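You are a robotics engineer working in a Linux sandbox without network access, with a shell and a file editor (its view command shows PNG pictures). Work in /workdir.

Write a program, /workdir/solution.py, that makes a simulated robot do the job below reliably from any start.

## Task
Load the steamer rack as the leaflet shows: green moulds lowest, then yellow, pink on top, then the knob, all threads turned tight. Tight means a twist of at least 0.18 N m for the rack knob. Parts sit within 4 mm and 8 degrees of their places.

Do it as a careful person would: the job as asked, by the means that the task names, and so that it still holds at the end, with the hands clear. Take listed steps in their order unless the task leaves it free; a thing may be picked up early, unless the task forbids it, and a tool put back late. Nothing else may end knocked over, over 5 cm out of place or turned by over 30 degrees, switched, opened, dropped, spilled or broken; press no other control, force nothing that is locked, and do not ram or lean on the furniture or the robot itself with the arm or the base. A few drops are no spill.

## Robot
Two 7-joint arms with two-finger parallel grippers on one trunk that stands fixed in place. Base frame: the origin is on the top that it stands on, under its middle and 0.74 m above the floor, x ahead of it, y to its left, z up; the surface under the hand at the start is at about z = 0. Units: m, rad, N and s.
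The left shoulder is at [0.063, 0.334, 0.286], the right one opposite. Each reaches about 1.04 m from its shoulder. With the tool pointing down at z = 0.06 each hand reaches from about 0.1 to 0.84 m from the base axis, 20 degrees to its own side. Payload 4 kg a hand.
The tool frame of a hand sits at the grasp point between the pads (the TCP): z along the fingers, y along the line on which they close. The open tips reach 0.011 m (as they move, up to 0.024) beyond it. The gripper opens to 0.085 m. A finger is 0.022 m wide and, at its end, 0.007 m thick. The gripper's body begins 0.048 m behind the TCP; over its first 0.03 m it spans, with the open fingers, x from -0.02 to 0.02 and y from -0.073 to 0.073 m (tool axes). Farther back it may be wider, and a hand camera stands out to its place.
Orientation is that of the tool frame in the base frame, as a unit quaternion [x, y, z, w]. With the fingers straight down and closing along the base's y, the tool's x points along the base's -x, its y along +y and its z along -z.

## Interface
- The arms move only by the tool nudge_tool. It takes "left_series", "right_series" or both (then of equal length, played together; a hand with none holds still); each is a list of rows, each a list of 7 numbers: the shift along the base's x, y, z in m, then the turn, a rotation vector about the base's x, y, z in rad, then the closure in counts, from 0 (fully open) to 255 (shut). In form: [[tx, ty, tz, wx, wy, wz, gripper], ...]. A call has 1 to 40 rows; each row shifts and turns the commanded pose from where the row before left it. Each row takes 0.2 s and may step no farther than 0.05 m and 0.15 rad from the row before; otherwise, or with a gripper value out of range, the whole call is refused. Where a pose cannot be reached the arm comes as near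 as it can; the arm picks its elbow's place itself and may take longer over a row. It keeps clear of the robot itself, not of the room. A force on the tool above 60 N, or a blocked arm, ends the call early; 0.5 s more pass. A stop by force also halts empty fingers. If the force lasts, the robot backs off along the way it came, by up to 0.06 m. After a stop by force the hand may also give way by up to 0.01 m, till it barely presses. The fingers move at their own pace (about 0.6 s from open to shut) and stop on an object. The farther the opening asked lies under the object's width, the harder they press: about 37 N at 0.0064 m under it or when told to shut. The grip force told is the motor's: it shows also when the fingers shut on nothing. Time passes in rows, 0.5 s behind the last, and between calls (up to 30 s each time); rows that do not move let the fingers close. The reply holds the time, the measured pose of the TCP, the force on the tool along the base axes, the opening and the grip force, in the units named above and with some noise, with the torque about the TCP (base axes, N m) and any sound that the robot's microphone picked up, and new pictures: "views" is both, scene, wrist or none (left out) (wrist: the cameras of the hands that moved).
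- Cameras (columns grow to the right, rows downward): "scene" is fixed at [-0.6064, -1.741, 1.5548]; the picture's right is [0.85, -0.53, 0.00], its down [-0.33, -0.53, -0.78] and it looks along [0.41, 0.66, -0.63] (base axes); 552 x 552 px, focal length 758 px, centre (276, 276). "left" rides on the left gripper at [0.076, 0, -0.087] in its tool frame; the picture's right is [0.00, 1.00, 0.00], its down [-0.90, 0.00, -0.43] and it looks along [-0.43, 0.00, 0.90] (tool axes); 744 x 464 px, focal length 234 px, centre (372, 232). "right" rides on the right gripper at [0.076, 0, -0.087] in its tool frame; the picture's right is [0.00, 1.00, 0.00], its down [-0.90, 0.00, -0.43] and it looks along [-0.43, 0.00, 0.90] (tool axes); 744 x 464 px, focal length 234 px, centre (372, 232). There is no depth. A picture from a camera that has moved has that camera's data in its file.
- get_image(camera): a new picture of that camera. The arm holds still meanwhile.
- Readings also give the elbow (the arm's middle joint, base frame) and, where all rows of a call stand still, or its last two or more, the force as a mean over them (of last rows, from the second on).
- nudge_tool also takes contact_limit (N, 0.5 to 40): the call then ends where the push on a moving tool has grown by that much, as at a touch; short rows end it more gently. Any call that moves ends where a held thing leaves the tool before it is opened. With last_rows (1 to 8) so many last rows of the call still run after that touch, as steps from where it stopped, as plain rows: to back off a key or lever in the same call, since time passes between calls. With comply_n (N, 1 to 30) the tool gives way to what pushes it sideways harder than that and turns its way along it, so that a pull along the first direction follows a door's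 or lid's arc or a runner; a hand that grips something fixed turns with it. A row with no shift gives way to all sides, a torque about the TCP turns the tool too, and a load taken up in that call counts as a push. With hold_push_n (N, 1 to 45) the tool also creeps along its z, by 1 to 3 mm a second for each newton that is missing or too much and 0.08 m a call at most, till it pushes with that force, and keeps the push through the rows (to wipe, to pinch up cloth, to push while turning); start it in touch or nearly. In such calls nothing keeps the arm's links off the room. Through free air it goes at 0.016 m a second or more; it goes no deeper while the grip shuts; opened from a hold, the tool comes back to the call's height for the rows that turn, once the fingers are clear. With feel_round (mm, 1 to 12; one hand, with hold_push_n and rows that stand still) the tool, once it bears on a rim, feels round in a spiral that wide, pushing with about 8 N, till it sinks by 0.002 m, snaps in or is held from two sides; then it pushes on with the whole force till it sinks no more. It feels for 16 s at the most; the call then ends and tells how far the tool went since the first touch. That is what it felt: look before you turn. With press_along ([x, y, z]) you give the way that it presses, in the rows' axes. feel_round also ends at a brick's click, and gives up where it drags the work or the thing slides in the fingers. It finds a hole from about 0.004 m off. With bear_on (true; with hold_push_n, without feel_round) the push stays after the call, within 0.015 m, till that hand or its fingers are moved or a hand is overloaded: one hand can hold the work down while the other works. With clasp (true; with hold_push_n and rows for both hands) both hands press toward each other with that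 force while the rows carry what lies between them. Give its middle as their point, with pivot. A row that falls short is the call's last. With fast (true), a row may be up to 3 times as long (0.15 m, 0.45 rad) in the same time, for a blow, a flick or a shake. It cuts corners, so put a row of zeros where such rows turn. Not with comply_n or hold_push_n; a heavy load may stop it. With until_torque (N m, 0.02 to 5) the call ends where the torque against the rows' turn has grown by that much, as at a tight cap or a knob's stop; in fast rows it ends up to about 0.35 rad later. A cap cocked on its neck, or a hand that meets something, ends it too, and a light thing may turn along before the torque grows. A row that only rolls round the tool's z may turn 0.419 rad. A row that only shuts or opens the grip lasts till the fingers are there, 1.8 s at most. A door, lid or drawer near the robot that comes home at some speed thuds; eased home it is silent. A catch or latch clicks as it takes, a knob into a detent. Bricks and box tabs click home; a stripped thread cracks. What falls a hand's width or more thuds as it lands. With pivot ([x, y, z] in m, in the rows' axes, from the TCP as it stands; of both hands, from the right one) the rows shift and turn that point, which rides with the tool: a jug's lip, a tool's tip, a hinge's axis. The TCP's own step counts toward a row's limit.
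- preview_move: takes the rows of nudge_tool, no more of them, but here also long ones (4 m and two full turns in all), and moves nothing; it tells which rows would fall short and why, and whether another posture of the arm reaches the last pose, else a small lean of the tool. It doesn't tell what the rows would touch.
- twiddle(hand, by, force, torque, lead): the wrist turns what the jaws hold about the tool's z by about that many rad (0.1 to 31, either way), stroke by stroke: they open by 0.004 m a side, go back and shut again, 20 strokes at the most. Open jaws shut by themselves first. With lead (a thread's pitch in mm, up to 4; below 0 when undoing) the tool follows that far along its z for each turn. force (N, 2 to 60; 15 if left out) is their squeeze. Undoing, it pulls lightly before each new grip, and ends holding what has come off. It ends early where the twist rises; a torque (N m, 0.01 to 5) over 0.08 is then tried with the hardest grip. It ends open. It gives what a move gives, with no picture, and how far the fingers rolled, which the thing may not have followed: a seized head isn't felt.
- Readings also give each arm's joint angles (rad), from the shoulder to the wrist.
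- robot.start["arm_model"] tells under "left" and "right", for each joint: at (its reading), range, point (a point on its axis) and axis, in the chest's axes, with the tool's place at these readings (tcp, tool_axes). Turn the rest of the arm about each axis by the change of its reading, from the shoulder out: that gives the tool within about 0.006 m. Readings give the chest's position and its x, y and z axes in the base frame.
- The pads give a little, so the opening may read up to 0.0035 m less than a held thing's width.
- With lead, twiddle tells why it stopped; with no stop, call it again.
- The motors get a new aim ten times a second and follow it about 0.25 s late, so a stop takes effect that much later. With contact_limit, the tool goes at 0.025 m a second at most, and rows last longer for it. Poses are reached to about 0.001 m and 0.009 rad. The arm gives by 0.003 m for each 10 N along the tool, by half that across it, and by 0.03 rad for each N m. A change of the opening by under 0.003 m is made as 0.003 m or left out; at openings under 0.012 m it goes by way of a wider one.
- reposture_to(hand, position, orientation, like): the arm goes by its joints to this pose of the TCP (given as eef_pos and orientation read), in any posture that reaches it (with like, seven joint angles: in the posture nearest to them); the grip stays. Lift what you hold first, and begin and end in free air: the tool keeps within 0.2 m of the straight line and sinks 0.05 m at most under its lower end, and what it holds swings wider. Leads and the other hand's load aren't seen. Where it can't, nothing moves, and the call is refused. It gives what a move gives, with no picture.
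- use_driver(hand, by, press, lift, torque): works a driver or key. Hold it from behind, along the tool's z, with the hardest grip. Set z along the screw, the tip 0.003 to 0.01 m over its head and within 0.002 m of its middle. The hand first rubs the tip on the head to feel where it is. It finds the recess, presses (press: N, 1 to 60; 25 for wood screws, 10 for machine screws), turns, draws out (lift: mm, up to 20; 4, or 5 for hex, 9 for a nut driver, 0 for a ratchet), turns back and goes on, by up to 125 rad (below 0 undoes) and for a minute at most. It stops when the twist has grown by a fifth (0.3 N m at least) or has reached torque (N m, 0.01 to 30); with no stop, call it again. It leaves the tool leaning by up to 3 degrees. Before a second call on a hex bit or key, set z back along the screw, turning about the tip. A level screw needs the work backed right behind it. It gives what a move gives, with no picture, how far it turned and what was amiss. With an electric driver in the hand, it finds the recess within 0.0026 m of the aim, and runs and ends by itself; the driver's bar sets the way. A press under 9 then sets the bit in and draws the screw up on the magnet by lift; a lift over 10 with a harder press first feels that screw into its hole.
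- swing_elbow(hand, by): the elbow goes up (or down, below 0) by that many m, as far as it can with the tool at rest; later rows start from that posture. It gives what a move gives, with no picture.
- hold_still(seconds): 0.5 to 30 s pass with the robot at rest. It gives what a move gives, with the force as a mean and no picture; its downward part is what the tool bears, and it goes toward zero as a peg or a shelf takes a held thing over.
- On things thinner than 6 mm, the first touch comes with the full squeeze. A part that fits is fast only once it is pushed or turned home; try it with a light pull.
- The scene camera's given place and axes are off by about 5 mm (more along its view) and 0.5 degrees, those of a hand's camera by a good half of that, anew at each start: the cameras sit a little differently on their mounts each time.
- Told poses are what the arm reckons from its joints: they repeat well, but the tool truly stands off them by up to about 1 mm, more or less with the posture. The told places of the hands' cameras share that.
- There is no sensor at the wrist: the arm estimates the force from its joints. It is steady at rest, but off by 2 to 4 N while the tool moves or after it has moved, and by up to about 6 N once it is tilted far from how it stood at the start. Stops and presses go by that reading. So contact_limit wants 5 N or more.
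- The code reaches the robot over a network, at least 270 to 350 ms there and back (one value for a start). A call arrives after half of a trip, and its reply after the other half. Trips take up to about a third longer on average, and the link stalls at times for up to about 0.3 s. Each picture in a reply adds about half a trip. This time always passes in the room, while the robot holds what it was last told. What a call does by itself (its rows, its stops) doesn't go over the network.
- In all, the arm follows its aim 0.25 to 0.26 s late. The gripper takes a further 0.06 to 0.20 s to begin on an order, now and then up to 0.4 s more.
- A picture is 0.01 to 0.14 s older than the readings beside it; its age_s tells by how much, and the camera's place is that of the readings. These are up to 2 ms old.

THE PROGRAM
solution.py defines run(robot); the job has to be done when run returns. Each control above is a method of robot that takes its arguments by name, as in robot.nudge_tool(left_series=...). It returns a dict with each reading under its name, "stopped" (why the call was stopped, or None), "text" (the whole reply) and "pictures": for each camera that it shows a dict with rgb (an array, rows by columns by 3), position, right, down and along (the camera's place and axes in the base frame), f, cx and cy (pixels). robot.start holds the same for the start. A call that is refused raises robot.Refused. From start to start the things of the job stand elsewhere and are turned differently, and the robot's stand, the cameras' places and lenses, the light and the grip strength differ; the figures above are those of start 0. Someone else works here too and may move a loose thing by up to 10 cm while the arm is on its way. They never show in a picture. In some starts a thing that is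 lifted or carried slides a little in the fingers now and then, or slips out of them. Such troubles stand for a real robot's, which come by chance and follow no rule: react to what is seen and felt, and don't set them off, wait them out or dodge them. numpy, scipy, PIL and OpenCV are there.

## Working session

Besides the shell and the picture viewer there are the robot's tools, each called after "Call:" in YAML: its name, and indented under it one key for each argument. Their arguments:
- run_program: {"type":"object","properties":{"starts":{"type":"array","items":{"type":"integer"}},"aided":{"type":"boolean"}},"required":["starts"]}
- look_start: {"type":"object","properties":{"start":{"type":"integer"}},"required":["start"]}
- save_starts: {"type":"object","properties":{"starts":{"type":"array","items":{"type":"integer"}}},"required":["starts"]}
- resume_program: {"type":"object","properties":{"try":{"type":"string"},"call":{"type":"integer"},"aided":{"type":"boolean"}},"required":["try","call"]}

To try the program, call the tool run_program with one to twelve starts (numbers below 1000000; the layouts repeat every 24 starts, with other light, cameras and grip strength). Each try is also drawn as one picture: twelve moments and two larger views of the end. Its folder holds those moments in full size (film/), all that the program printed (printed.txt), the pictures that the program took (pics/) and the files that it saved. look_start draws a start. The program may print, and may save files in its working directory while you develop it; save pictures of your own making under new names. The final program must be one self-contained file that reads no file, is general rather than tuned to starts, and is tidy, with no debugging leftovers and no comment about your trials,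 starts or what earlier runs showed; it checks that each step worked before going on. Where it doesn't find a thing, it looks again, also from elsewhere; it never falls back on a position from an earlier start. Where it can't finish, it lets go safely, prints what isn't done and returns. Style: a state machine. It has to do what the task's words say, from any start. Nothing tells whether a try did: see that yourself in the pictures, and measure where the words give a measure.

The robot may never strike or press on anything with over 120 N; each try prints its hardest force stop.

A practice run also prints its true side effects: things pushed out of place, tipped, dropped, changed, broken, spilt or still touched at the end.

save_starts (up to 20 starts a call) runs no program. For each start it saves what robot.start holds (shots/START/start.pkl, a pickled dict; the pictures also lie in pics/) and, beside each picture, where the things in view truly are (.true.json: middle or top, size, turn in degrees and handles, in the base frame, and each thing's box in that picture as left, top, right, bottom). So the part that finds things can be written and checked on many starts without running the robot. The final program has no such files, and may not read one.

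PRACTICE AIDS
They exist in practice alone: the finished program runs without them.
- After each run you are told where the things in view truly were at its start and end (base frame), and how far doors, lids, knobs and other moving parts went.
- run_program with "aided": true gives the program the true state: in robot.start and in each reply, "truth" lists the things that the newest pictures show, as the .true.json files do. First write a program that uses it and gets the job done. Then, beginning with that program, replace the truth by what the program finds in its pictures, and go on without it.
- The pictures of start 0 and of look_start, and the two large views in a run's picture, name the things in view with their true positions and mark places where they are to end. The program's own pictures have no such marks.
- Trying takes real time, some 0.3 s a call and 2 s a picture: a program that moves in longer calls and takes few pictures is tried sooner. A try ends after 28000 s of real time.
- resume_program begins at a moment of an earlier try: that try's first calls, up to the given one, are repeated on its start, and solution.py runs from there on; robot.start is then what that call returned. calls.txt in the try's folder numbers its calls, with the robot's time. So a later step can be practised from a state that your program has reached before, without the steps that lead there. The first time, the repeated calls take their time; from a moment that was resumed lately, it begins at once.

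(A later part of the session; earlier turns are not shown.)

Call:
run_program:
  starts: [250,251,252,253,254,255,256,257,258,259,260,261]

```text
start 250: the program ran to its end; ended at 1072 s after 419 calls; force stops 0; side effects: none; picture: runs/046_start250/film.png
truly, at the start (base frame, m): steamer rack foot middle [0.296, -0.196, 0.081], turned -54.0 degrees; steamer plate middle [0.29, 0.168, 0.014], turned -89.0 degrees; green cake mould middle [0.358, -0.44, 0.021], turned -90.0 degrees; green cake mould middle [0.285, -0.349, 0.021], turned -156.0 degrees; green cake mould middle [0.436, -0.518, 0.021], turned -90.0 degrees; rack spacer middle [0.418, 0.233, 0.017], turned 101.0 degrees; steamer plate middle [0.292, 0.004, 0.014], turned -89.0 degrees; yellow cake mould middle [0.175, -0.413, 0.017], turned -45.0 degrees; yellow cake mould middle [0.358, -0.362, 0.021], turned -90.0 degrees; yellow cake mould middle [0.436, -0.44, 0.021], turned -90.0 degrees; rack spacer middle [0.474, 0.21, 0.017], turned -89.0 degrees; steamer plate middle [0.432, 0.087, 0.014], turned -89.0 degrees; pink cake mould middle [0.259, -0.462, 0.021], turned -3.0 degrees; pink cake mould middle [0.358, -0.518, 0.021], turned -90.0 degrees; pink cake mould middle [0.461, -0.368, 0.021], turned 8.0 degrees; rack knob middle [0.447, -0.057, 0.024], turned -139.0 degrees
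truly, at the end (base frame, m): steamer rack foot middle [0.297, -0.196, 0.081], turned -55.0 degrees; steamer plate middle [0.296, -0.196, 0.136], turned 149.0 degrees; green cake mould middle [0.272, -0.234, 0.036], turned -61.0 degrees; green cake mould middle [0.343, -0.198, 0.036], turned -142.0 degrees; green cake mould middle [0.275, -0.156, 0.036], turned 119.0 degrees; steamer plate middle [0.297, -0.196, 0.044], turned -92.0 degrees; yellow cake mould middle [0.276, -0.155, 0.082], turned -16.0 degrees; yellow cake mould middle [0.272, -0.235, 0.082], turned -77.0 degrees; yellow cake mould middle [0.341, -0.199, 0.082], turned -18.0 degrees; steamer plate middle [0.296, -0.197, 0.09], turned 147.0 degrees; pink cake mould middle [0.274, -0.156, 0.128], turned 69.0 degrees; pink cake mould middle [0.273, -0.236, 0.128], turned -32.0 degrees; pink cake mould middle [0.341, -0.197, 0.128], turned 19.0 degrees; rack knob middle [0.297, -0.196, 0.166], turned 179.0 degrees; rack tray middle [0.361, 0.086, 0.007], turned -89.0 degrees; red tea towel middle [0.347, -0.675, 0.018], its own corners [[0.403, -0.617, 0.001], [0.441, -0.661, 0.001], [0.25, -0.761, 0.001], [0.28, -0.559, 0.01]], 24% lying open
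looking round: the left arm has no room to go on
parking: the left arm has no room to go on
The rack is loaded and its knob is tight.

start 251: the program ran to its end; ended at 1176 s after 478 calls; force stops 0; side effects: none; picture: runs/046_start251/film.png
truly, at the start (base frame, m): steamer rack foot middle [0.286, -0.156, 0.081], turned -16.0 degrees; steamer plate middle [0.254, 0.215, 0.014], turned -91.0 degrees; green cake mould middle [0.308, -0.39, 0.021], turned -90.0 degrees; green cake mould middle [0.212, -0.293, 0.021], turned 82.0 degrees; green cake mould middle [0.386, -0.468, 0.021], turned -90.0 degrees; rack spacer middle [0.393, 0.332, 0.013], turned 63.0 degrees; steamer plate middle [0.252, 0.051, 0.014], turned -91.0 degrees; yellow cake mould middle [0.23, -0.468, 0.021], turned -90.0 degrees; yellow cake mould middle [0.308, -0.312, 0.021], turned -90.0 degrees; yellow cake mould middle [0.386, -0.39, 0.021], turned -90.0 degrees; rack spacer middle [0.372, 0.259, 0.017], turned -95.0 degrees; steamer plate middle [0.394, 0.131, 0.014], turned -91.0 degrees; pink cake mould middle [0.23, -0.39, 0.021], turned -90.0 degrees; pink cake mould middle [0.308, -0.468, 0.021], turned -90.0 degrees; pink cake mould middle [0.386, -0.312, 0.021], turned -90.0 degrees; rack knob middle [0.427, -0.158, 0.02], turned 74.0 degrees
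truly, at the end (base frame, m): steamer rack foot middle [0.286, -0.157, 0.081], turned -17.0 degrees; steamer plate middle [0.286, -0.157, 0.136], turned 145.0 degrees; green cake mould middle [0.333, -0.158, 0.036], turned 96.0 degrees; green cake mould middle [0.264, -0.198, 0.036], turned -30.0 degrees; steamer plate middle [0.286, -0.158, 0.044], turned 149.0 degrees; yellow cake mould middle [0.331, -0.159, 0.082], turned -18.0 degrees; steamer plate middle [0.285, -0.157, 0.09], turned 147.0 degrees; pink cake mould middle [0.331, -0.161, 0.128], turned -46.0 degrees; pink cake mould middle [0.26, -0.194, 0.128], turned -18.0 degrees; pink cake mould middle [0.266, -0.116, 0.128], turned -63.0 degrees; rack knob middle [0.286, -0.157, 0.166], turned 121.0 degrees; red tea towel middle [0.297, -0.625, 0.018], its own corners [[0.353, -0.567, 0.001], [0.391, -0.611, 0.001], [0.2, -0.711, 0.001], [0.23, -0.509, 0.01]], 24% lying open; rack tray middle [0.323, 0.132, 0.007], turned -91.0 degrees; mould tray middle [0.308, -0.39, 0.007], turned -90.0 degrees
align: the rack is not where it was
grasp: the pink mould is not in the fingers
carry: the right hand did not arrive: stopped in row 7 (right hand): the held thing left the tool; the commanded pose is now the measured one
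The rack is loaded and its knob is tight.

start 252: the program ran to its end; ended at 983 s after 400 calls; force stops 0; side effects: none; picture: runs/046_start252/film.png
truly, at the start (base frame, m): steamer rack foot middle [0.291, 0.006, 0.081], turned -71.0 degrees; steamer plate middle [0.308, 0.367, 0.014], turned -90.0 degrees; green cake mould middle [0.371, -0.237, 0.021], turned -91.0 degrees; green cake mould middle [0.294, -0.158, 0.021], turned -91.0 degrees; green cake mould middle [0.448, -0.316, 0.021], turned -91.0 degrees; rack spacer middle [0.446, 0.415, 0.017], turned -41.0 degrees; steamer plate middle [0.308, 0.203, 0.014], turned -90.0 degrees; yellow cake mould middle [0.089, -0.232, 0.017], turned -86.0 degrees; yellow cake mould middle [0.372, -0.159, 0.021], turned -91.0 degrees; yellow cake mould middle [0.449, -0.238, 0.021], turned -91.0 degrees; rack spacer middle [0.412, 0.489, 0.013], turned -160.0 degrees; steamer plate middle [0.449, 0.285, 0.014], turned -90.0 degrees; pink cake mould middle [0.37, -0.315, 0.021], turned -91.0 degrees; pink cake mould middle [0.45, -0.16, 0.021], turned -91.0 degrees; rack knob middle [0.463, 0.165, 0.024], turned -90.0 degrees; steamer leaflet middle [0.632, -0.284, 0.133], turned -89.0 degrees
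truly, at the end (base frame, m): steamer rack foot middle [0.292, 0.006, 0.081], turned -71.0 degrees; steamer plate middle [0.291, 0.006, 0.136], turned -87.0 degrees; steamer plate middle [0.292, 0.006, 0.044], turned -86.0 degrees; steamer plate middle [0.291, 0.005, 0.09], turned -86.0 degrees; pink cake mould middle [0.336, 0.008, 0.128], turned -119.0 degrees; pink cake mould middle [0.266, 0.043, 0.128], turned -33.0 degrees; pink cake mould middle [0.27, -0.035, 0.128], turned -64.0 degrees; rack knob middle [0.292, 0.006, 0.166], turned -39.0 degrees; rack tray middle [0.378, 0.285, 0.007], turned -90.0 degrees; red tea towel middle [0.347, -0.475, 0.018], its own corners [[0.403, -0.417, 0.001], [0.441, -0.461, 0.001], [0.25, -0.561, 0.001], [0.281, -0.362, 0.01]], 24% lying open
The rack is loaded and its knob is tight.

start 253: the program ran to its end; ended at 1076 s after 412 calls; force stops 0; side effects: none; picture: runs/046_start253/film.png
truly, at the start (base frame, m): steamer rack foot middle [0.419, 0.007, 0.081], turned -179.0 degrees; steamer plate middle [0.274, 0.364, 0.014], turned -90.0 degrees; green cake mould middle [0.358, -0.24, 0.021], turned -90.0 degrees; green cake mould middle [0.28, -0.162, 0.021], turned -90.0 degrees; green cake mould middle [0.436, -0.318, 0.021], turned -90.0 degrees; rack spacer middle [0.39, 0.421, 0.017], turned 119.0 degrees; steamer plate middle [0.273, 0.2, 0.014], turned -90.0 degrees; yellow cake mould middle [0.201, -0.35, 0.017], turned -60.0 degrees; yellow cake mould middle [0.358, -0.162, 0.021], turned -90.0 degrees; yellow cake mould middle [0.436, -0.24, 0.021], turned -90.0 degrees; rack spacer middle [0.441, 0.521, 0.013], turned -134.0 degrees; steamer plate middle [0.414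, 0.281, 0.014], turned -90.0 degrees; pink cake mould middle [0.167, -0.24, 0.017], turned -28.0 degrees; pink cake mould middle [0.358, -0.318, 0.021], turned -90.0 degrees; pink cake mould middle [0.46, -0.138, 0.021], turned 25.0 degrees; rack knob middle [0.418, 0.136, 0.024], turned 27.0 degrees
truly, at the end (base frame, m): steamer rack foot middle [0.419, 0.006, 0.081], turned -179.0 degrees; steamer plate middle [0.42, 0.006, 0.136], turned 144.0 degrees; green cake mould middle [0.394, -0.032, 0.036], turned -106.0 degrees; green cake mould middle [0.465, 0.003, 0.036], turned -122.0 degrees; steamer plate middle [0.42, 0.006, 0.044], turned -93.0 degrees; yellow cake mould middle [0.464, 0.001, 0.082], turned -39.0 degrees; yellow cake mould middle [0.392, -0.032, 0.082], turned -32.0 degrees; steamer plate middle [0.419, 0.006, 0.09], turned -95.0 degrees; pink cake mould middle [0.4, 0.048, 0.128], turned -61.0 degrees; pink cake mould middle [0.465, 0.0, 0.128], turned -63.0 degrees; pink cake mould middle [0.391, -0.031, 0.128], turned 37.0 degrees; rack knob middle [0.419, 0.006, 0.166], turned 28.0 degrees; rack tray middle [0.343, 0.282, 0.007], turned -90.0 degrees; red tea towel middle [0.347, -0.475, 0.018], its own corners [[0.403, -0.417, 0.001], [0.441, -0.461, 0.001], [0.25, -0.561, 0.001], [0.28, -0.359, 0.01]], 24% lying open
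The rack is loaded and its knob is tight.

start 254: the program ran to its end; ended at 1050 s after 431 calls; force stops 0; side effects: none; picture: runs/046_start254/film.png
truly, at the start (base frame, m): steamer rack foot middle [0.402, -0.004, 0.081], turned 121.0 degrees; steamer plate middle [0.308, 0.367, 0.014], turned -90.0 degrees; green cake mould middle [0.358, -0.24, 0.021], turned -90.0 degrees; green cake mould middle [0.286, -0.184, 0.021], turned 101.0 degrees; green cake mould middle [0.436, -0.318, 0.021], turned -90.0 degrees; rack spacer middle [0.476, 0.544, 0.013], turned -162.0 degrees; steamer plate middle [0.308, 0.203, 0.014], turned -90.0 degrees; yellow cake mould middle [0.28, -0.318, 0.021], turned -90.0 degrees; yellow cake mould middle [0.358, -0.162, 0.021], turned -90.0 degrees; yellow cake mould middle [0.436, -0.24, 0.021], turned -90.0 degrees; rack spacer middle [0.474, 0.429, 0.017], turned 174.0 degrees; steamer plate middle [0.449, 0.285, 0.014], turned -90.0 degrees; pink cake mould middle [0.163, -0.303, 0.017], turned 176.0 degrees; pink cake mould middle [0.358, -0.318, 0.021], turned -90.0 degrees; pink cake mould middle [0.436, -0.162, 0.021], turned -90.0 degrees; rack knob middle [0.463, 0.165, 0.024], turned -90.0 degrees
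truly, at the end (base frame, m): steamer rack foot middle [0.402, -0.005, 0.081], turned 121.0 degrees; steamer plate middle [0.402, -0.006, 0.136], turned 152.0 degrees; green cake mould middle [0.38, -0.047, 0.036], turned -106.0 degrees; green cake mould middle [0.377, 0.034, 0.036], turned -61.0 degrees; steamer plate middle [0.402, -0.005, 0.044], turned -88.0 degrees; yellow cake mould middle [0.379, -0.046, 0.082], turned -83.0 degrees; steamer plate middle [0.402, -0.005, 0.09], turned -89.0 degrees; pink cake mould middle [0.377, 0.033, 0.128], turned 123.0 degrees; pink cake mould middle [0.447, -0.005, 0.128], turned -45.0 degrees; pink cake mould middle [0.38, -0.047, 0.128], turned -108.0 degrees; rack knob middle [0.402, -0.005, 0.166], turned -115.0 degrees; rack tray middle [0.378, 0.285, 0.007], turned -90.0 degrees; red tea towel middle [0.347, -0.475, 0.018], its own corners [[0.403, -0.417, 0.001], [0.441, -0.461, 0.001], [0.25, -0.561, 0.001], [0.279, -0.359, 0.01]], 24% lying open
carry: the left hand did not arrive: stopped in row 3 (left hand): the held thing left the tool; the commanded pose is now the measured one
seat: the knob did not go down to its place: stopped in row 2 (left hand): the force on the tool changed by as much as was asked; the commanded pose now lies on the row's line, as far along as the tool got
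The rack is loaded and its knob is tight.

start 255: the program ran to its end; ended at 1035 s after 427 calls; force stops 0; side effects: none; picture: runs/046_start255/film.png
truly, at the start (base frame, m): steamer rack foot middle [0.307, -0.163, 0.081], turned -91.0 degrees; steamer plate middle [0.258, 0.217, 0.014], turned -90.0 degrees; green cake mould middle [0.322, -0.382, 0.021], turned -90.0 degrees; green cake mould middle [0.219, -0.3, 0.021], turned 98.0 degrees; green cake mould middle [0.399, -0.461, 0.021], turned -90.0 degrees; rack spacer middle [0.392, 0.242, 0.017], turned 87.0 degrees; steamer plate middle [0.258, 0.053, 0.014], turned -90.0 degrees; yellow cake mould middle [0.124, -0.425, 0.017], turned 53.0 degrees; yellow cake mould middle [0.322, -0.304, 0.021], turned -90.0 degrees; yellow cake mould middle [0.4, -0.383, 0.021], turned -90.0 degrees; rack spacer middle [0.335, 0.363, 0.013], turned 30.0 degrees; steamer plate middle [0.399, 0.135, 0.014], turned -90.0 degrees; pink cake mould middle [0.245, -0.374, 0.021], turned -10.0 degrees; pink cake mould middle [0.321, -0.46, 0.021], turned -90.0 degrees; pink cake mould middle [0.4, -0.305, 0.021], turned -90.0 degrees; rack knob middle [0.427, -0.106, 0.02], turned 64.0 degrees
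truly, at the end (base frame, m): steamer rack foot middle [0.308, -0.163, 0.081], turned -91.0 degrees; steamer plate middle [0.307, -0.163, 0.136], turned 163.0 degrees; green cake mould middle [0.285, -0.203, 0.036], turned -45.0 degrees; steamer plate middle [0.309, -0.164, 0.044], turned 149.0 degrees; yellow cake mould middle [0.282, -0.203, 0.082], turned -37.0 degrees; steamer plate middle [0.308, -0.164, 0.09], turned 147.0 degrees; pink cake mould middle [0.352, -0.152, 0.128], turned 48.0 degrees; pink cake mould middle [0.293, -0.206, 0.128], turned 1.0 degrees; pink cake mould middle [0.276, -0.129, 0.128], turned -49.0 degrees; rack knob middle [0.308, -0.163, 0.166], turned 101.0 degrees; red tea towel middle [0.297, -0.625, 0.018], its own corners [[0.353, -0.567, 0.001], [0.39, -0.611, 0.001], [0.2, -0.711, 0.001], [0.23, -0.51, 0.01]], 24% lying open; rack tray middle [0.328, 0.135, 0.007], turned -90.0 degrees; mould tray middle [0.322, -0.382, 0.007], turned -90.0 degrees
carry: the right hand did not arrive: stopped in row 3 (right hand): the held thing left the tool; the commanded pose is now the measured one
The rack is loaded and its knob is tight.

start 256: the program ran to its end; ended at 1077 s after 420 calls; force stops 0; side effects: none; picture: runs/046_start256/film.png
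truly, at the start (base frame, m): steamer rack foot middle [0.304, -0.205, 0.081], turned -81.0 degrees; steamer plate middle [0.28, 0.162, 0.014], turned -91.0 degrees; green cake mould middle [0.367, -0.432, 0.021], turned -89.0 degrees; green cake mould middle [0.288, -0.355, 0.021], turned -89.0 degrees; green cake mould middle [0.447, -0.509, 0.021], turned -89.0 degrees; rack spacer middle [0.274, 0.316, 0.013], turned 135.0 degrees; steamer plate middle [0.279, -0.002, 0.014], turned -91.0 degrees; yellow cake mould middle [0.15, -0.426, 0.017], turned 4.0 degrees; yellow cake mould middle [0.366, -0.354, 0.021], turned -89.0 degrees; yellow cake mould middle [0.445, -0.431, 0.021], turned -89.0 degrees; rack spacer middle [0.423, 0.324, 0.013], turned 111.0 degrees; steamer plate middle [0.421, 0.078, 0.014], turned -91.0 degrees; pink cake mould middle [0.155, -0.528, 0.017], turned 86.0 degrees; pink cake mould middle [0.369, -0.51, 0.021], turned -89.0 degrees; pink cake mould middle [0.444, -0.353, 0.021], turned -89.0 degrees; rack knob middle [0.433, -0.042, 0.024], turned -91.0 degrees
truly, at the end (base frame, m): steamer rack foot middle [0.304, -0.205, 0.081], turned -81.0 degrees; steamer plate middle [0.304, -0.205, 0.136], turned 137.0 degrees; green cake mould middle [0.289, -0.162, 0.036], turned -14.0 degrees; green cake mould middle [0.349, -0.214, 0.036], turned -119.0 degrees; green cake mould middle [0.274, -0.24, 0.036], turned -23.0 degrees; steamer plate middle [0.304, -0.206, 0.044], turned 139.0 degrees; yellow cake mould middle [0.349, -0.214, 0.082], turned 78.0 degrees; yellow cake mould middle [0.275, -0.24, 0.082], turned 134.0 degrees; steamer plate middle [0.305, -0.206, 0.09], turned 139.0 degrees; pink cake mould middle [0.291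, -0.161, 0.128], turned -173.0 degrees; pink cake mould middle [0.348, -0.216, 0.128], turned -16.0 degrees; pink cake mould middle [0.273, -0.238, 0.128], turned -121.0 degrees; rack knob middle [0.304, -0.205, 0.166], turned -134.0 degrees; rack tray middle [0.35, 0.079, 0.007], turned -91.0 degrees; red tea towel middle [0.347, -0.675, 0.018], its own corners [[0.403, -0.617, 0.001], [0.441, -0.661, 0.001], [0.25, -0.761, 0.001], [0.28, -0.56, 0.01]], 24% lying open; mould tray middle [0.367, -0.432, 0.007], turned -89.0 degrees
The rack is loaded and its knob is tight.

start 257: the program ran to its end; ended at 1212 s after 493 calls; force stops 0; side effects: none; picture: runs/046_start257/film.png
truly, at the start (base frame, m): steamer rack foot middle [0.256, 0.0, 0.081], turned -93.0 degrees; steamer plate middle [0.208, 0.367, 0.014], turned -90.0 degrees; green cake mould middle [0.268, -0.237, 0.021], turned -92.0 degrees; green cake mould middle [0.19, -0.137, 0.021], turned 51.0 degrees; green cake mould middle [0.343, -0.318, 0.021], turned -92.0 degrees; rack spacer middle [0.377, 0.531, 0.013], turned -67.0 degrees; steamer plate middle [0.208, 0.203, 0.014], turned -90.0 degrees; yellow cake mould middle [0.186, -0.239, 0.021], turned -55.0 degrees; yellow cake mould middle [0.271, -0.159, 0.021], turned -92.0 degrees; yellow cake mould middle [0.346, -0.24, 0.021], turned -92.0 degrees; rack spacer middle [0.385, 0.44, 0.017], turned 137.0 degrees; steamer plate middle [0.349, 0.285, 0.014], turned -90.0 degrees; pink cake mould middle [0.065, -0.235, 0.017], turned -24.0 degrees; pink cake mould middle [0.265, -0.315, 0.021], turned -92.0 degrees; pink cake mould middle [0.371, -0.153, 0.021], turned -67.0 degrees; rack knob middle [0.365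, 0.137, 0.024], turned 18.0 degrees
truly, at the end (base frame, m): steamer rack foot middle [0.257, 0.0, 0.081], turned -94.0 degrees; steamer plate middle [0.257, 0.0, 0.136], turned 102.0 degrees; green cake mould middle [0.245, -0.046, 0.036], turned -25.0 degrees; steamer plate middle [0.257, -0.001, 0.044], turned -74.0 degrees; yellow cake mould middle [0.302, 0.004, 0.082], turned -35.0 degrees; yellow cake mould middle [0.23, 0.036, 0.082], turned -124.0 degrees; yellow cake mould middle [0.236, -0.041, 0.082], turned -109.0 degrees; steamer plate middle [0.256, 0.0, 0.09], turned 155.0 degrees; pink cake mould middle [0.211, -0.011, 0.128], turned -44.0 degrees; pink cake mould middle [0.288, -0.033, 0.128], turned -105.0 degrees; pink cake mould middle [0.271, 0.044, 0.128], turned -8.0 degrees; rack knob middle [0.257, 0.0, 0.166], turned -36.0 degrees; red tea towel middle [0.247, -0.475, 0.018], its own corners [[0.303, -0.417, 0.001], [0.341, -0.461, 0.001], [0.15, -0.561, 0.001], [0.18, -0.36, 0.01]], 24% lying open; rack tray middle [0.278, 0.285, 0.007], turned -90.0 degrees
align: the rack is not where it was
carry: the right hand did not arrive: stopped in row 3 (right hand): the held thing left the tool; the commanded pose is now the measured one
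align: the rack is not where it was
The rack is loaded and its knob is tight.

start 258: the program ran to its end; ended at 1288 s after 507 calls; force stops 0; side effects: none; picture: runs/046_start258/film.png
truly, at the start (base frame, m): steamer rack foot middle [0.377, 0.002, 0.081], turned -100.0 degrees; steamer plate middle [0.303, 0.361, 0.014], turned -92.0 degrees; green cake mould middle [0.369, -0.235, 0.021], turned -89.0 degrees; green cake mould middle [0.289, -0.159, 0.021], turned -89.0 degrees; green cake mould middle [0.448, -0.312, 0.021], turned -89.0 degrees; rack spacer middle [0.429, 0.499, 0.013], turned -153.0 degrees; steamer plate middle [0.297, 0.197, 0.014], turned -92.0 degrees; yellow cake mould middle [0.176, -0.251, 0.017], turned 42.0 degrees; yellow cake mould middle [0.367, -0.157, 0.021], turned -89.0 degrees; yellow cake mould middle [0.447, -0.234, 0.021], turned -89.0 degrees; rack spacer middle [0.279, 0.513, 0.013], turned -177.0 degrees; steamer plate middle [0.441, 0.274, 0.014], turned -92.0 degrees; pink cake mould middle [0.291, -0.237, 0.021], turned -89.0 degrees; pink cake mould middle [0.37, -0.313, 0.021], turned -89.0 degrees; pink cake mould middle [0.445, -0.156, 0.021], turned -89.0 degrees; rack knob middle [0.42, 0.164, 0.024], turned -7.0 degrees
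truly, at the end (base frame, m): steamer rack foot middle [0.38, 0.0, 0.081], turned -105.0 degrees; steamer plate middle [0.379, 0.0, 0.136], turned 138.0 degrees; green cake mould middle [0.349, -0.034, 0.036], turned -125.0 degrees; green cake mould middle [0.424, -0.009, 0.036], turned -109.0 degrees; steamer plate middle [0.38, 0.0, 0.044], turned -101.0 degrees; yellow cake mould middle [0.423, -0.008, 0.082], turned 5.0 degrees; yellow cake mould middle [0.348, -0.036, 0.082], turned -65.0 degrees; steamer plate middle [0.379, 0.0, 0.09], turned -100.0 degrees; pink cake mould middle [0.424, -0.01, 0.128], turned -77.0 degrees; pink cake mould middle [0.364, 0.042, 0.128], turned -52.0 degrees; pink cake mould middle [0.347, -0.035, 0.128], turned -42.0 degrees; rack knob middle [0.38, 0.0, 0.166], turned -52.0 degrees; rack tray middle [0.37, 0.277, 0.007], turned -92.0 degrees; red tea towel middle [0.347, -0.475, 0.018], its own corners [[0.403, -0.417, 0.001], [0.441, -0.461, 0.001], [0.25, -0.561, 0.001], [0.279, -0.358, 0.01]], 24% lying open
carry: the left hand did not arrive: stopped in row 3 (left hand): the held thing left the tool; the commanded pose is now the measured one
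grasp: the yellow mould is not in the fingers
carry: the right hand did not arrive: stopped in row 3 (right hand): the held thing left the tool; the commanded pose is now the measured one
carry: the right hand did not arrive: stopped in row 3 (right hand): the held thing left the tool; the commanded pose is now the measured one
approach: the pink mould lies otherwise than it seemed
The rack is loaded and its knob is tight.

start 259: the program ran to its end; ended at 1020 s after 412 calls; force stops 0; side effects: none; picture: runs/046_start259/film.png
truly, at the start (base frame, m): steamer rack foot middle [0.405, -0.006, 0.081], turned 176.0 degrees; steamer plate middle [0.308, 0.367, 0.014], turned -90.0 degrees; green cake mould middle [0.358, -0.24, 0.021], turned -90.0 degrees; green cake mould middle [0.28, -0.162, 0.021], turned -90.0 degrees; green cake mould middle [0.436, -0.318, 0.021], turned -90.0 degrees; rack spacer middle [0.456, 0.555, 0.013], turned -176.0 degrees; steamer plate middle [0.308, 0.203, 0.014], turned -90.0 degrees; yellow cake mould middle [0.28, -0.318, 0.021], turned -90.0 degrees; yellow cake mould middle [0.358, -0.162, 0.021], turned -90.0 degrees; yellow cake mould middle [0.436, -0.24, 0.021], turned -90.0 degrees; rack spacer middle [0.492, 0.407, 0.017], turned -90.0 degrees; steamer plate middle [0.449, 0.285, 0.014], turned -90.0 degrees; pink cake mould middle [0.175, -0.265, 0.017], turned 30.0 degrees; pink cake mould middle [0.358, -0.318, 0.021], turned -90.0 degrees; pink cake mould middle [0.454, -0.147, 0.021], turned -150.0 degrees; rack knob middle [0.443, 0.166, 0.024], turned 100.0 degrees
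truly, at the end (base frame, m): steamer rack foot middle [0.406, -0.007, 0.081], turned 176.0 degrees; steamer plate middle [0.405, -0.007, 0.136], turned 151.0 degrees; green cake mould middle [0.381, -0.046, 0.036], turned -107.0 degrees; steamer plate middle [0.405, -0.007, 0.044], turned -91.0 degrees; yellow cake mould middle [0.379, -0.045, 0.082], turned -77.0 degrees; steamer plate middle [0.405, -0.007, 0.09], turned -93.0 degrees; pink cake mould middle [0.381, 0.033, 0.128], turned -5.0 degrees; pink cake mould middle [0.451, -0.007, 0.128], turned -48.0 degrees; pink cake mould middle [0.382, -0.047, 0.128], turned -139.0 degrees; rack knob middle [0.406, -0.007, 0.166], turned 57.0 degrees; rack tray middle [0.378, 0.285, 0.007], turned -90.0 degrees; red tea towel middle [0.347, -0.475, 0.018], its own corners [[0.403, -0.417, 0.001], [0.441, -0.461, 0.001], [0.25, -0.561, 0.001], [0.279, -0.359, 0.01]], 24% lying open
The rack is loaded and its knob is tight.

start 260: the program ran to its end; ended at 1072 s after 434 calls; force stops 0; side effects: none; picture: runs/046_start260/film.png
truly, at the start (base frame, m): steamer rack foot middle [0.261, 0.006, 0.081], turned 17.0 degrees; steamer plate middle [0.258, 0.367, 0.014], turned -90.0 degrees; green cake mould middle [0.308, -0.24, 0.021], turned -90.0 degrees; green cake mould middle [0.211, -0.154, 0.021], turned 154.0 degrees; green cake mould middle [0.386, -0.318, 0.021], turned -90.0 degrees; rack spacer middle [0.279, 0.511, 0.013], turned 95.0 degrees; steamer plate middle [0.258, 0.203, 0.014], turned -90.0 degrees; yellow cake mould middle [0.093, -0.225, 0.017], turned -176.0 degrees; yellow cake mould middle [0.308, -0.162, 0.021], turned -90.0 degrees; yellow cake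 mould middle [0.407, -0.241, 0.021], turned -129.0 degrees; rack spacer middle [0.394, 0.384, 0.017], turned 87.0 degrees; steamer plate middle [0.399, 0.285, 0.014], turned -90.0 degrees; pink cake mould middle [0.23, -0.24, 0.021], turned -90.0 degrees; pink cake mould middle [0.308, -0.318, 0.021], turned -90.0 degrees; pink cake mould middle [0.386, -0.162, 0.021], turned -90.0 degrees; rack knob middle [0.384, 0.162, 0.024], turned -9.0 degrees
truly, at the end (base frame, m): steamer rack foot middle [0.26, 0.008, 0.081], turned 15.0 degrees; steamer plate middle [0.26, 0.008, 0.136], turned 144.0 degrees; green cake mould middle [0.242, 0.048, 0.036], turned 164.0 degrees; steamer plate middle [0.261, 0.007, 0.044], turned -94.0 degrees; yellow cake mould middle [0.24, 0.048, 0.082], turned -108.0 degrees; steamer plate middle [0.26, 0.007, 0.09], turned -95.0 degrees; pink cake mould middle [0.306, 0.004, 0.128], turned -67.0 degrees; pink cake mould middle [0.233, -0.029, 0.128], turned -35.0 degrees; pink cake mould middle [0.241, 0.049, 0.128], turned -67.0 degrees; rack knob middle [0.26, 0.008, 0.166], turned -66.0 degrees; red tea towel middle [0.297, -0.475, 0.018], its own corners [[0.353, -0.417, 0.001], [0.391, -0.461, 0.001], [0.2, -0.561, 0.001], [0.23, -0.359, 0.01]], 24% lying open; rack tray middle [0.328, 0.285, 0.007], turned -90.0 degrees
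The rack is loaded and its knob is tight.

start 261: the program ran to its end; ended at 1114 s after 454 calls; force stops 0; side effects: none; picture: runs/046_start261/film.png
truly, at the start (base frame, m): steamer rack foot middle [0.298, -0.157, 0.081], turned -84.0 degrees; steamer plate middle [0.258, 0.217, 0.014], turned -90.0 degrees; green cake mould middle [0.308, -0.39, 0.021], turned -90.0 degrees; green cake mould middle [0.23, -0.312, 0.021], turned -90.0 degrees; green cake mould middle [0.386, -0.468, 0.021], turned -90.0 degrees; rack spacer middle [0.472, 0.371, 0.013], turned -102.0 degrees; steamer plate middle [0.258, 0.053, 0.014], turned -90.0 degrees; yellow cake mould middle [0.308, -0.312, 0.021], turned -90.0 degrees; yellow cake mould middle [0.386, -0.39, 0.021], turned -90.0 degrees; rack spacer middle [0.305, 0.345, 0.013], turned 50.0 degrees; steamer plate middle [0.399, 0.135, 0.014], turned -90.0 degrees; pink cake mould middle [0.23, -0.39, 0.021], turned -90.0 degrees; pink cake mould middle [0.308, -0.468, 0.021], turned -90.0 degrees; pink cake mould middle [0.402, -0.287, 0.021], turned 20.0 degrees; rack knob middle [0.413, 0.015, 0.024], turned -90.0 degrees; red tea towel middle [0.297, -0.625, 0.018], its own corners [[0.353, -0.567, 0.001], [0.39, -0.611, 0.001], [0.2, -0.711, 0.001], [0.229, -0.509, 0.01]], 24% lying open
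truly, at the end (base frame, m): steamer rack foot middle [0.297, -0.157, 0.081], turned -85.0 degrees; steamer plate middle [0.298, -0.157, 0.136], turned -150.0 degrees; green cake mould middle [0.321, -0.117, 0.036], turned -46.0 degrees; green cake mould middle [0.321, -0.197, 0.036], turned -74.0 degrees; green cake mould middle [0.251, -0.156, 0.036], turned 122.0 degrees; steamer plate middle [0.298, -0.157, 0.044], turned -31.0 degrees; yellow cake mould middle [0.319, -0.197, 0.082], turned -76.0 degrees; yellow cake mould middle [0.322, -0.117, 0.082], turned -33.0 degrees; yellow cake mould middle [0.252, -0.154, 0.082], turned -42.0 degrees; steamer plate middle [0.297, -0.157, 0.09], turned -152.0 degrees; pink cake mould middle [0.322, -0.117, 0.128], turned -35.0 degrees; pink cake mould middle [0.253, -0.158, 0.128], turned -19.0 degrees; pink cake mould middle [0.321, -0.197, 0.128], turned 30.0 degrees; rack knob middle [0.297, -0.157, 0.166], turned -134.0 degrees; red tea towel middle [0.297, -0.625, 0.018], its own corners [[0.353, -0.567, 0.001], [0.39, -0.611, 0.001], [0.2, -0.711, 0.001], [0.229, -0.509, 0.01]], 24% lying open; rack tray middle [0.328, 0.135, 0.007], turned -90.0 degrees
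carry: the left arm has no room to go on
align: the rack is not where it was
The rack is loaded and its knob is tight.
```

```bash
cd /workdir && export OMP_NUM_THREADS=1 && rm -f pics/z.png && python dev/sheet.py 046 250:0.297,-0.196 251:0.286,-0.157 252:0.292,0.006 253:0.419,0.006 254:0.402,-0.005 255:0.308,-0.163 && cp pics/z.png pics/z1.png && rm -f pics/z.png && python dev/sheet.py 046 256:0.304,-0.205 257:0.257,0.0 258:0.379,0.0 259:0.405,-0.007 260:0.26,0.008 261:0.297,-0.157 && cp pics/z.png pics/z2.png
```

```text
250 3
251 3
252 3
253 3
254 4
255 3
256 3
257 3
258 3
259 3
260 3
261 3
```

View /workdir/pics/z1.png

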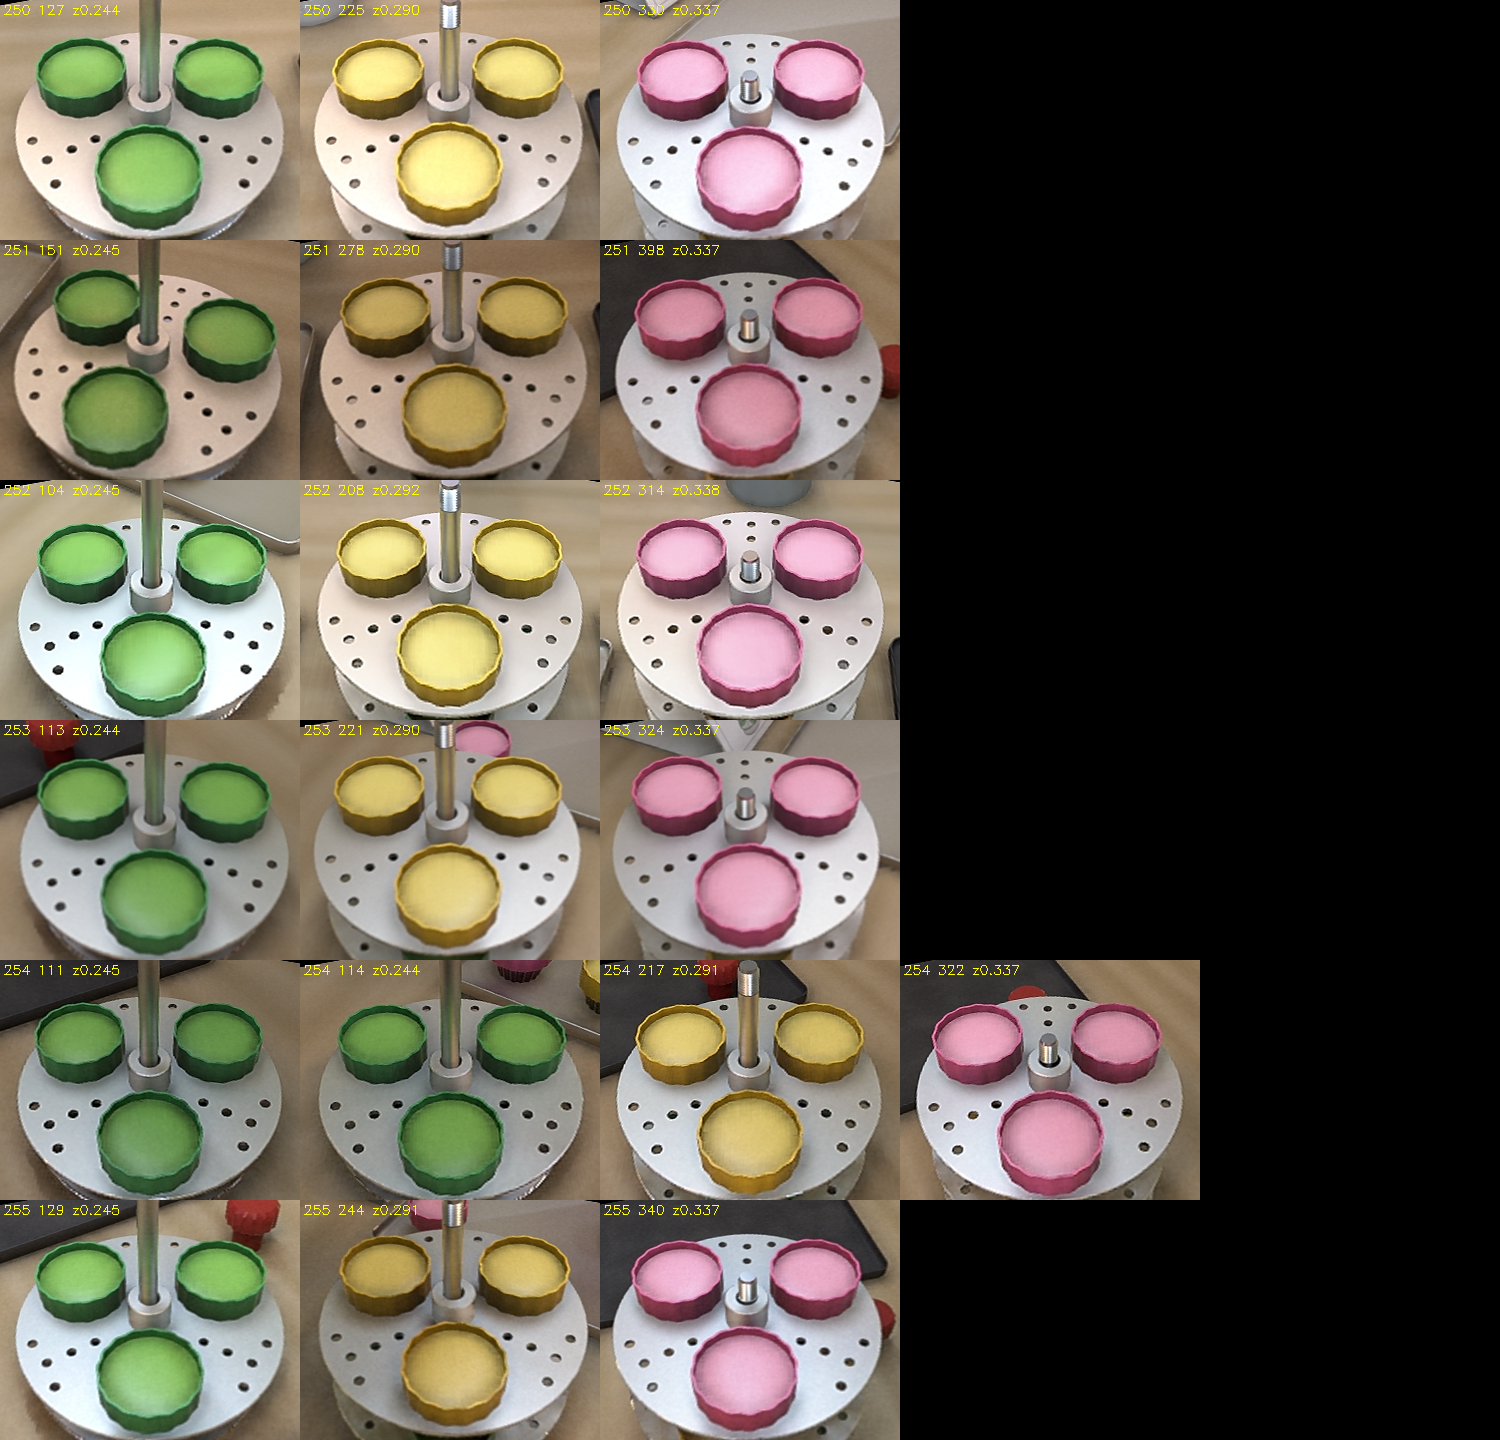

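View /workdir/pics/z2.png

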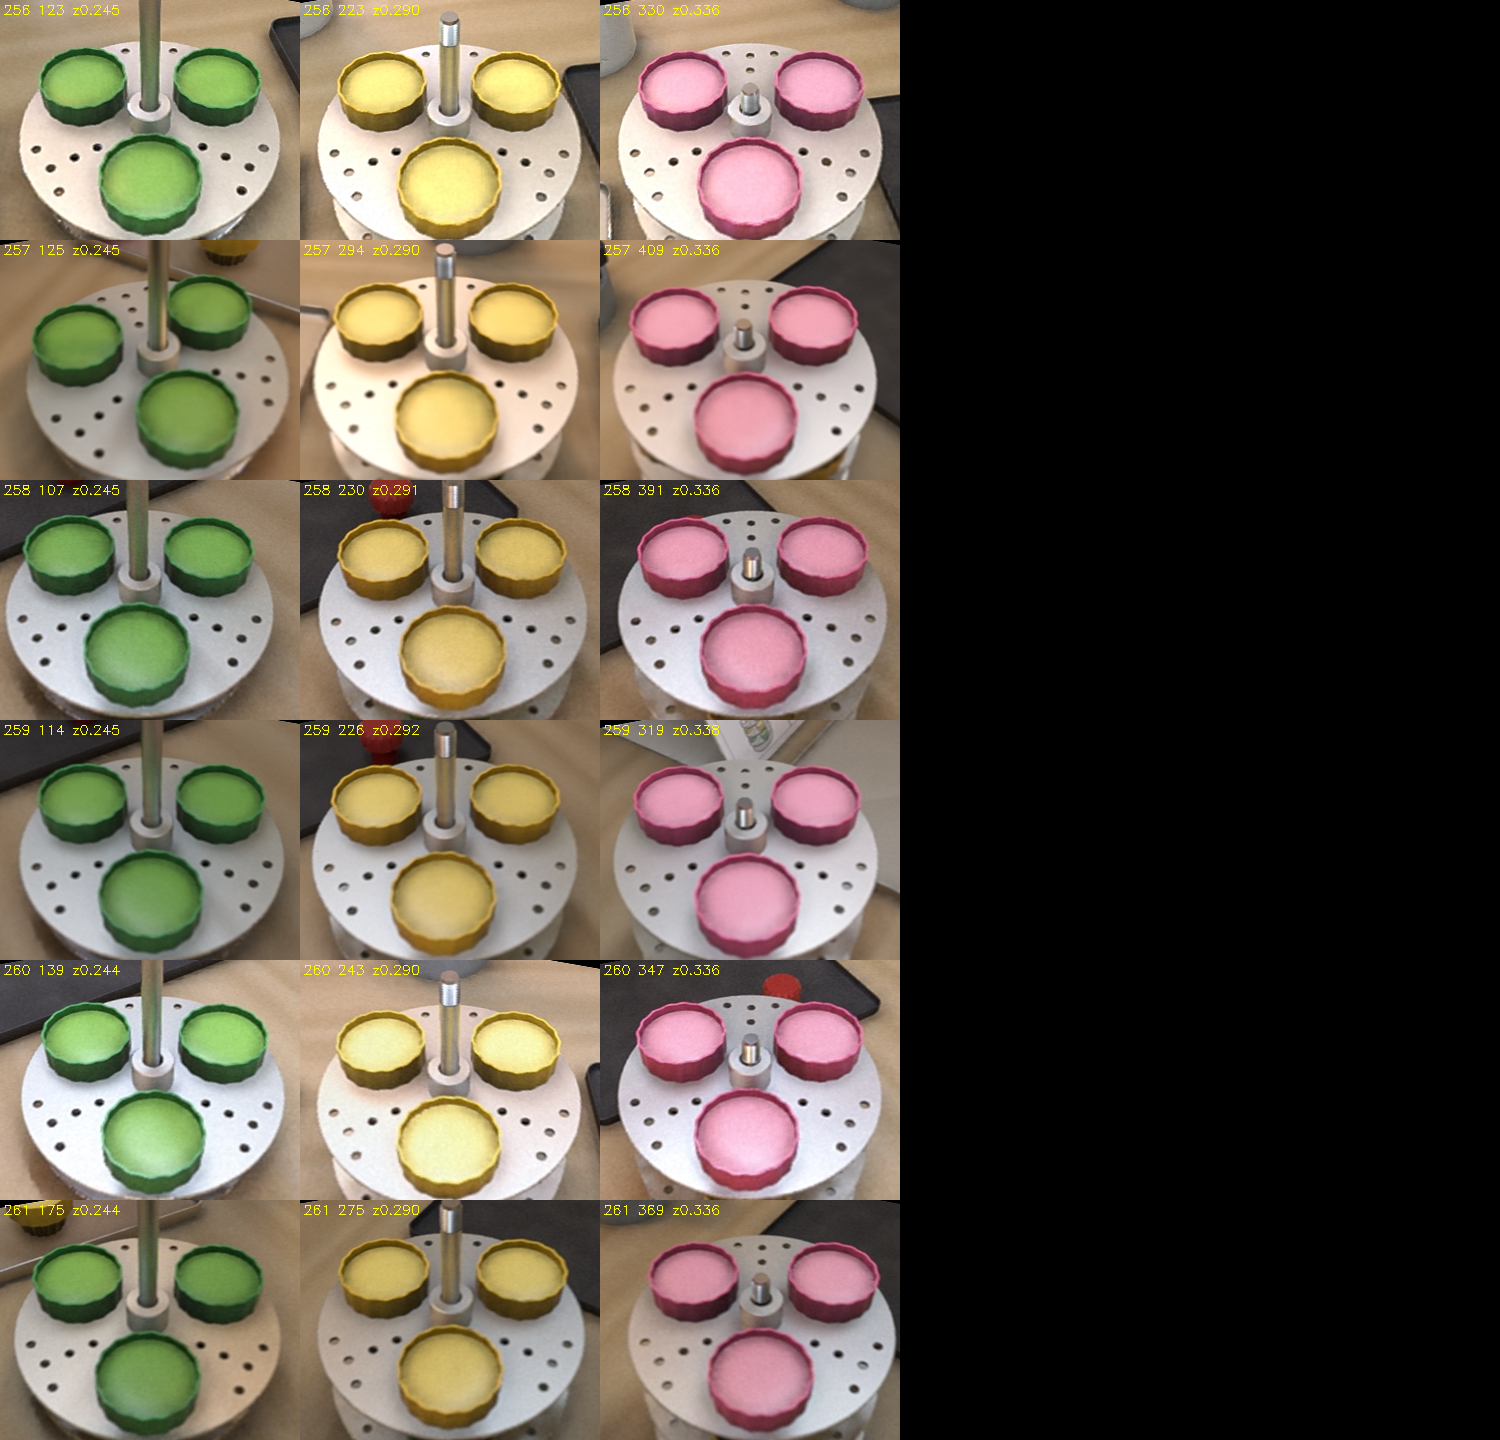

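```bash
cd /workdir && ls runs/046_start257 runs/046_start257/pics | head -40; tail -25 runs/046_start257/calls.txt | cut -c1-260; cat runs/046_start257/printed.txt
```

```text
runs/046_start257:
calls.txt
film
film.png
pics
printed.txt
solution.py

runs/046_start257/pics:
000_left.json
000_left.png
000_right.json
000_right.png
000_scene.json
000_scene.png
006_right.json
006_right.png
012_right.json
012_right.png
017_right.json
017_right.png
025_left.json
025_left.png
030_left.json
030_left.png
033_left.json
033_left.png
038_left.json
038_left.png
047_left.json
047_left.png
054_left.json
054_left.png
068_right.json
068_right.png
076_right.json
076_right.png
082_right.json
082_right.png
087_right.json
469 1152.3 s nudge_tool
470 1153.4 s nudge_tool
471 1154.5 s nudge_tool
472 1156.6 s nudge_tool
473 1158.1 s nudge_tool
474 1170.6 s nudge_tool
475 1172.2 s nudge_tool
476 1173.3 s nudge_tool
477 1174.4 s nudge_tool
478 1175.5 s nudge_tool
479 1177.5 s nudge_tool
480 1179.0 s nudge_tool
481 1185.0 s nudge_tool
482 1186.2 s nudge_tool
483 1187.3 s nudge_tool
484 1188.5 s nudge_tool
485 1189.8 s nudge_tool
486 1191.3 s nudge_tool
487 1195.6 s nudge_tool
488 1196.9 s nudge_tool
489 1197.9 s nudge_tool
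490 1199.6 s nudge_tool
491 1203.5 s nudge_tool
492 1206.2 s swing_elbow
493 1211.9 s nudge_tool
align: the rack is not where it was
carry: the right hand did not arrive: stopped in row 3 (right hand): the held thing left the tool; the commanded pose is now the measured one
align: the rack is not where it was
The rack is loaded and its knob is tight.
```

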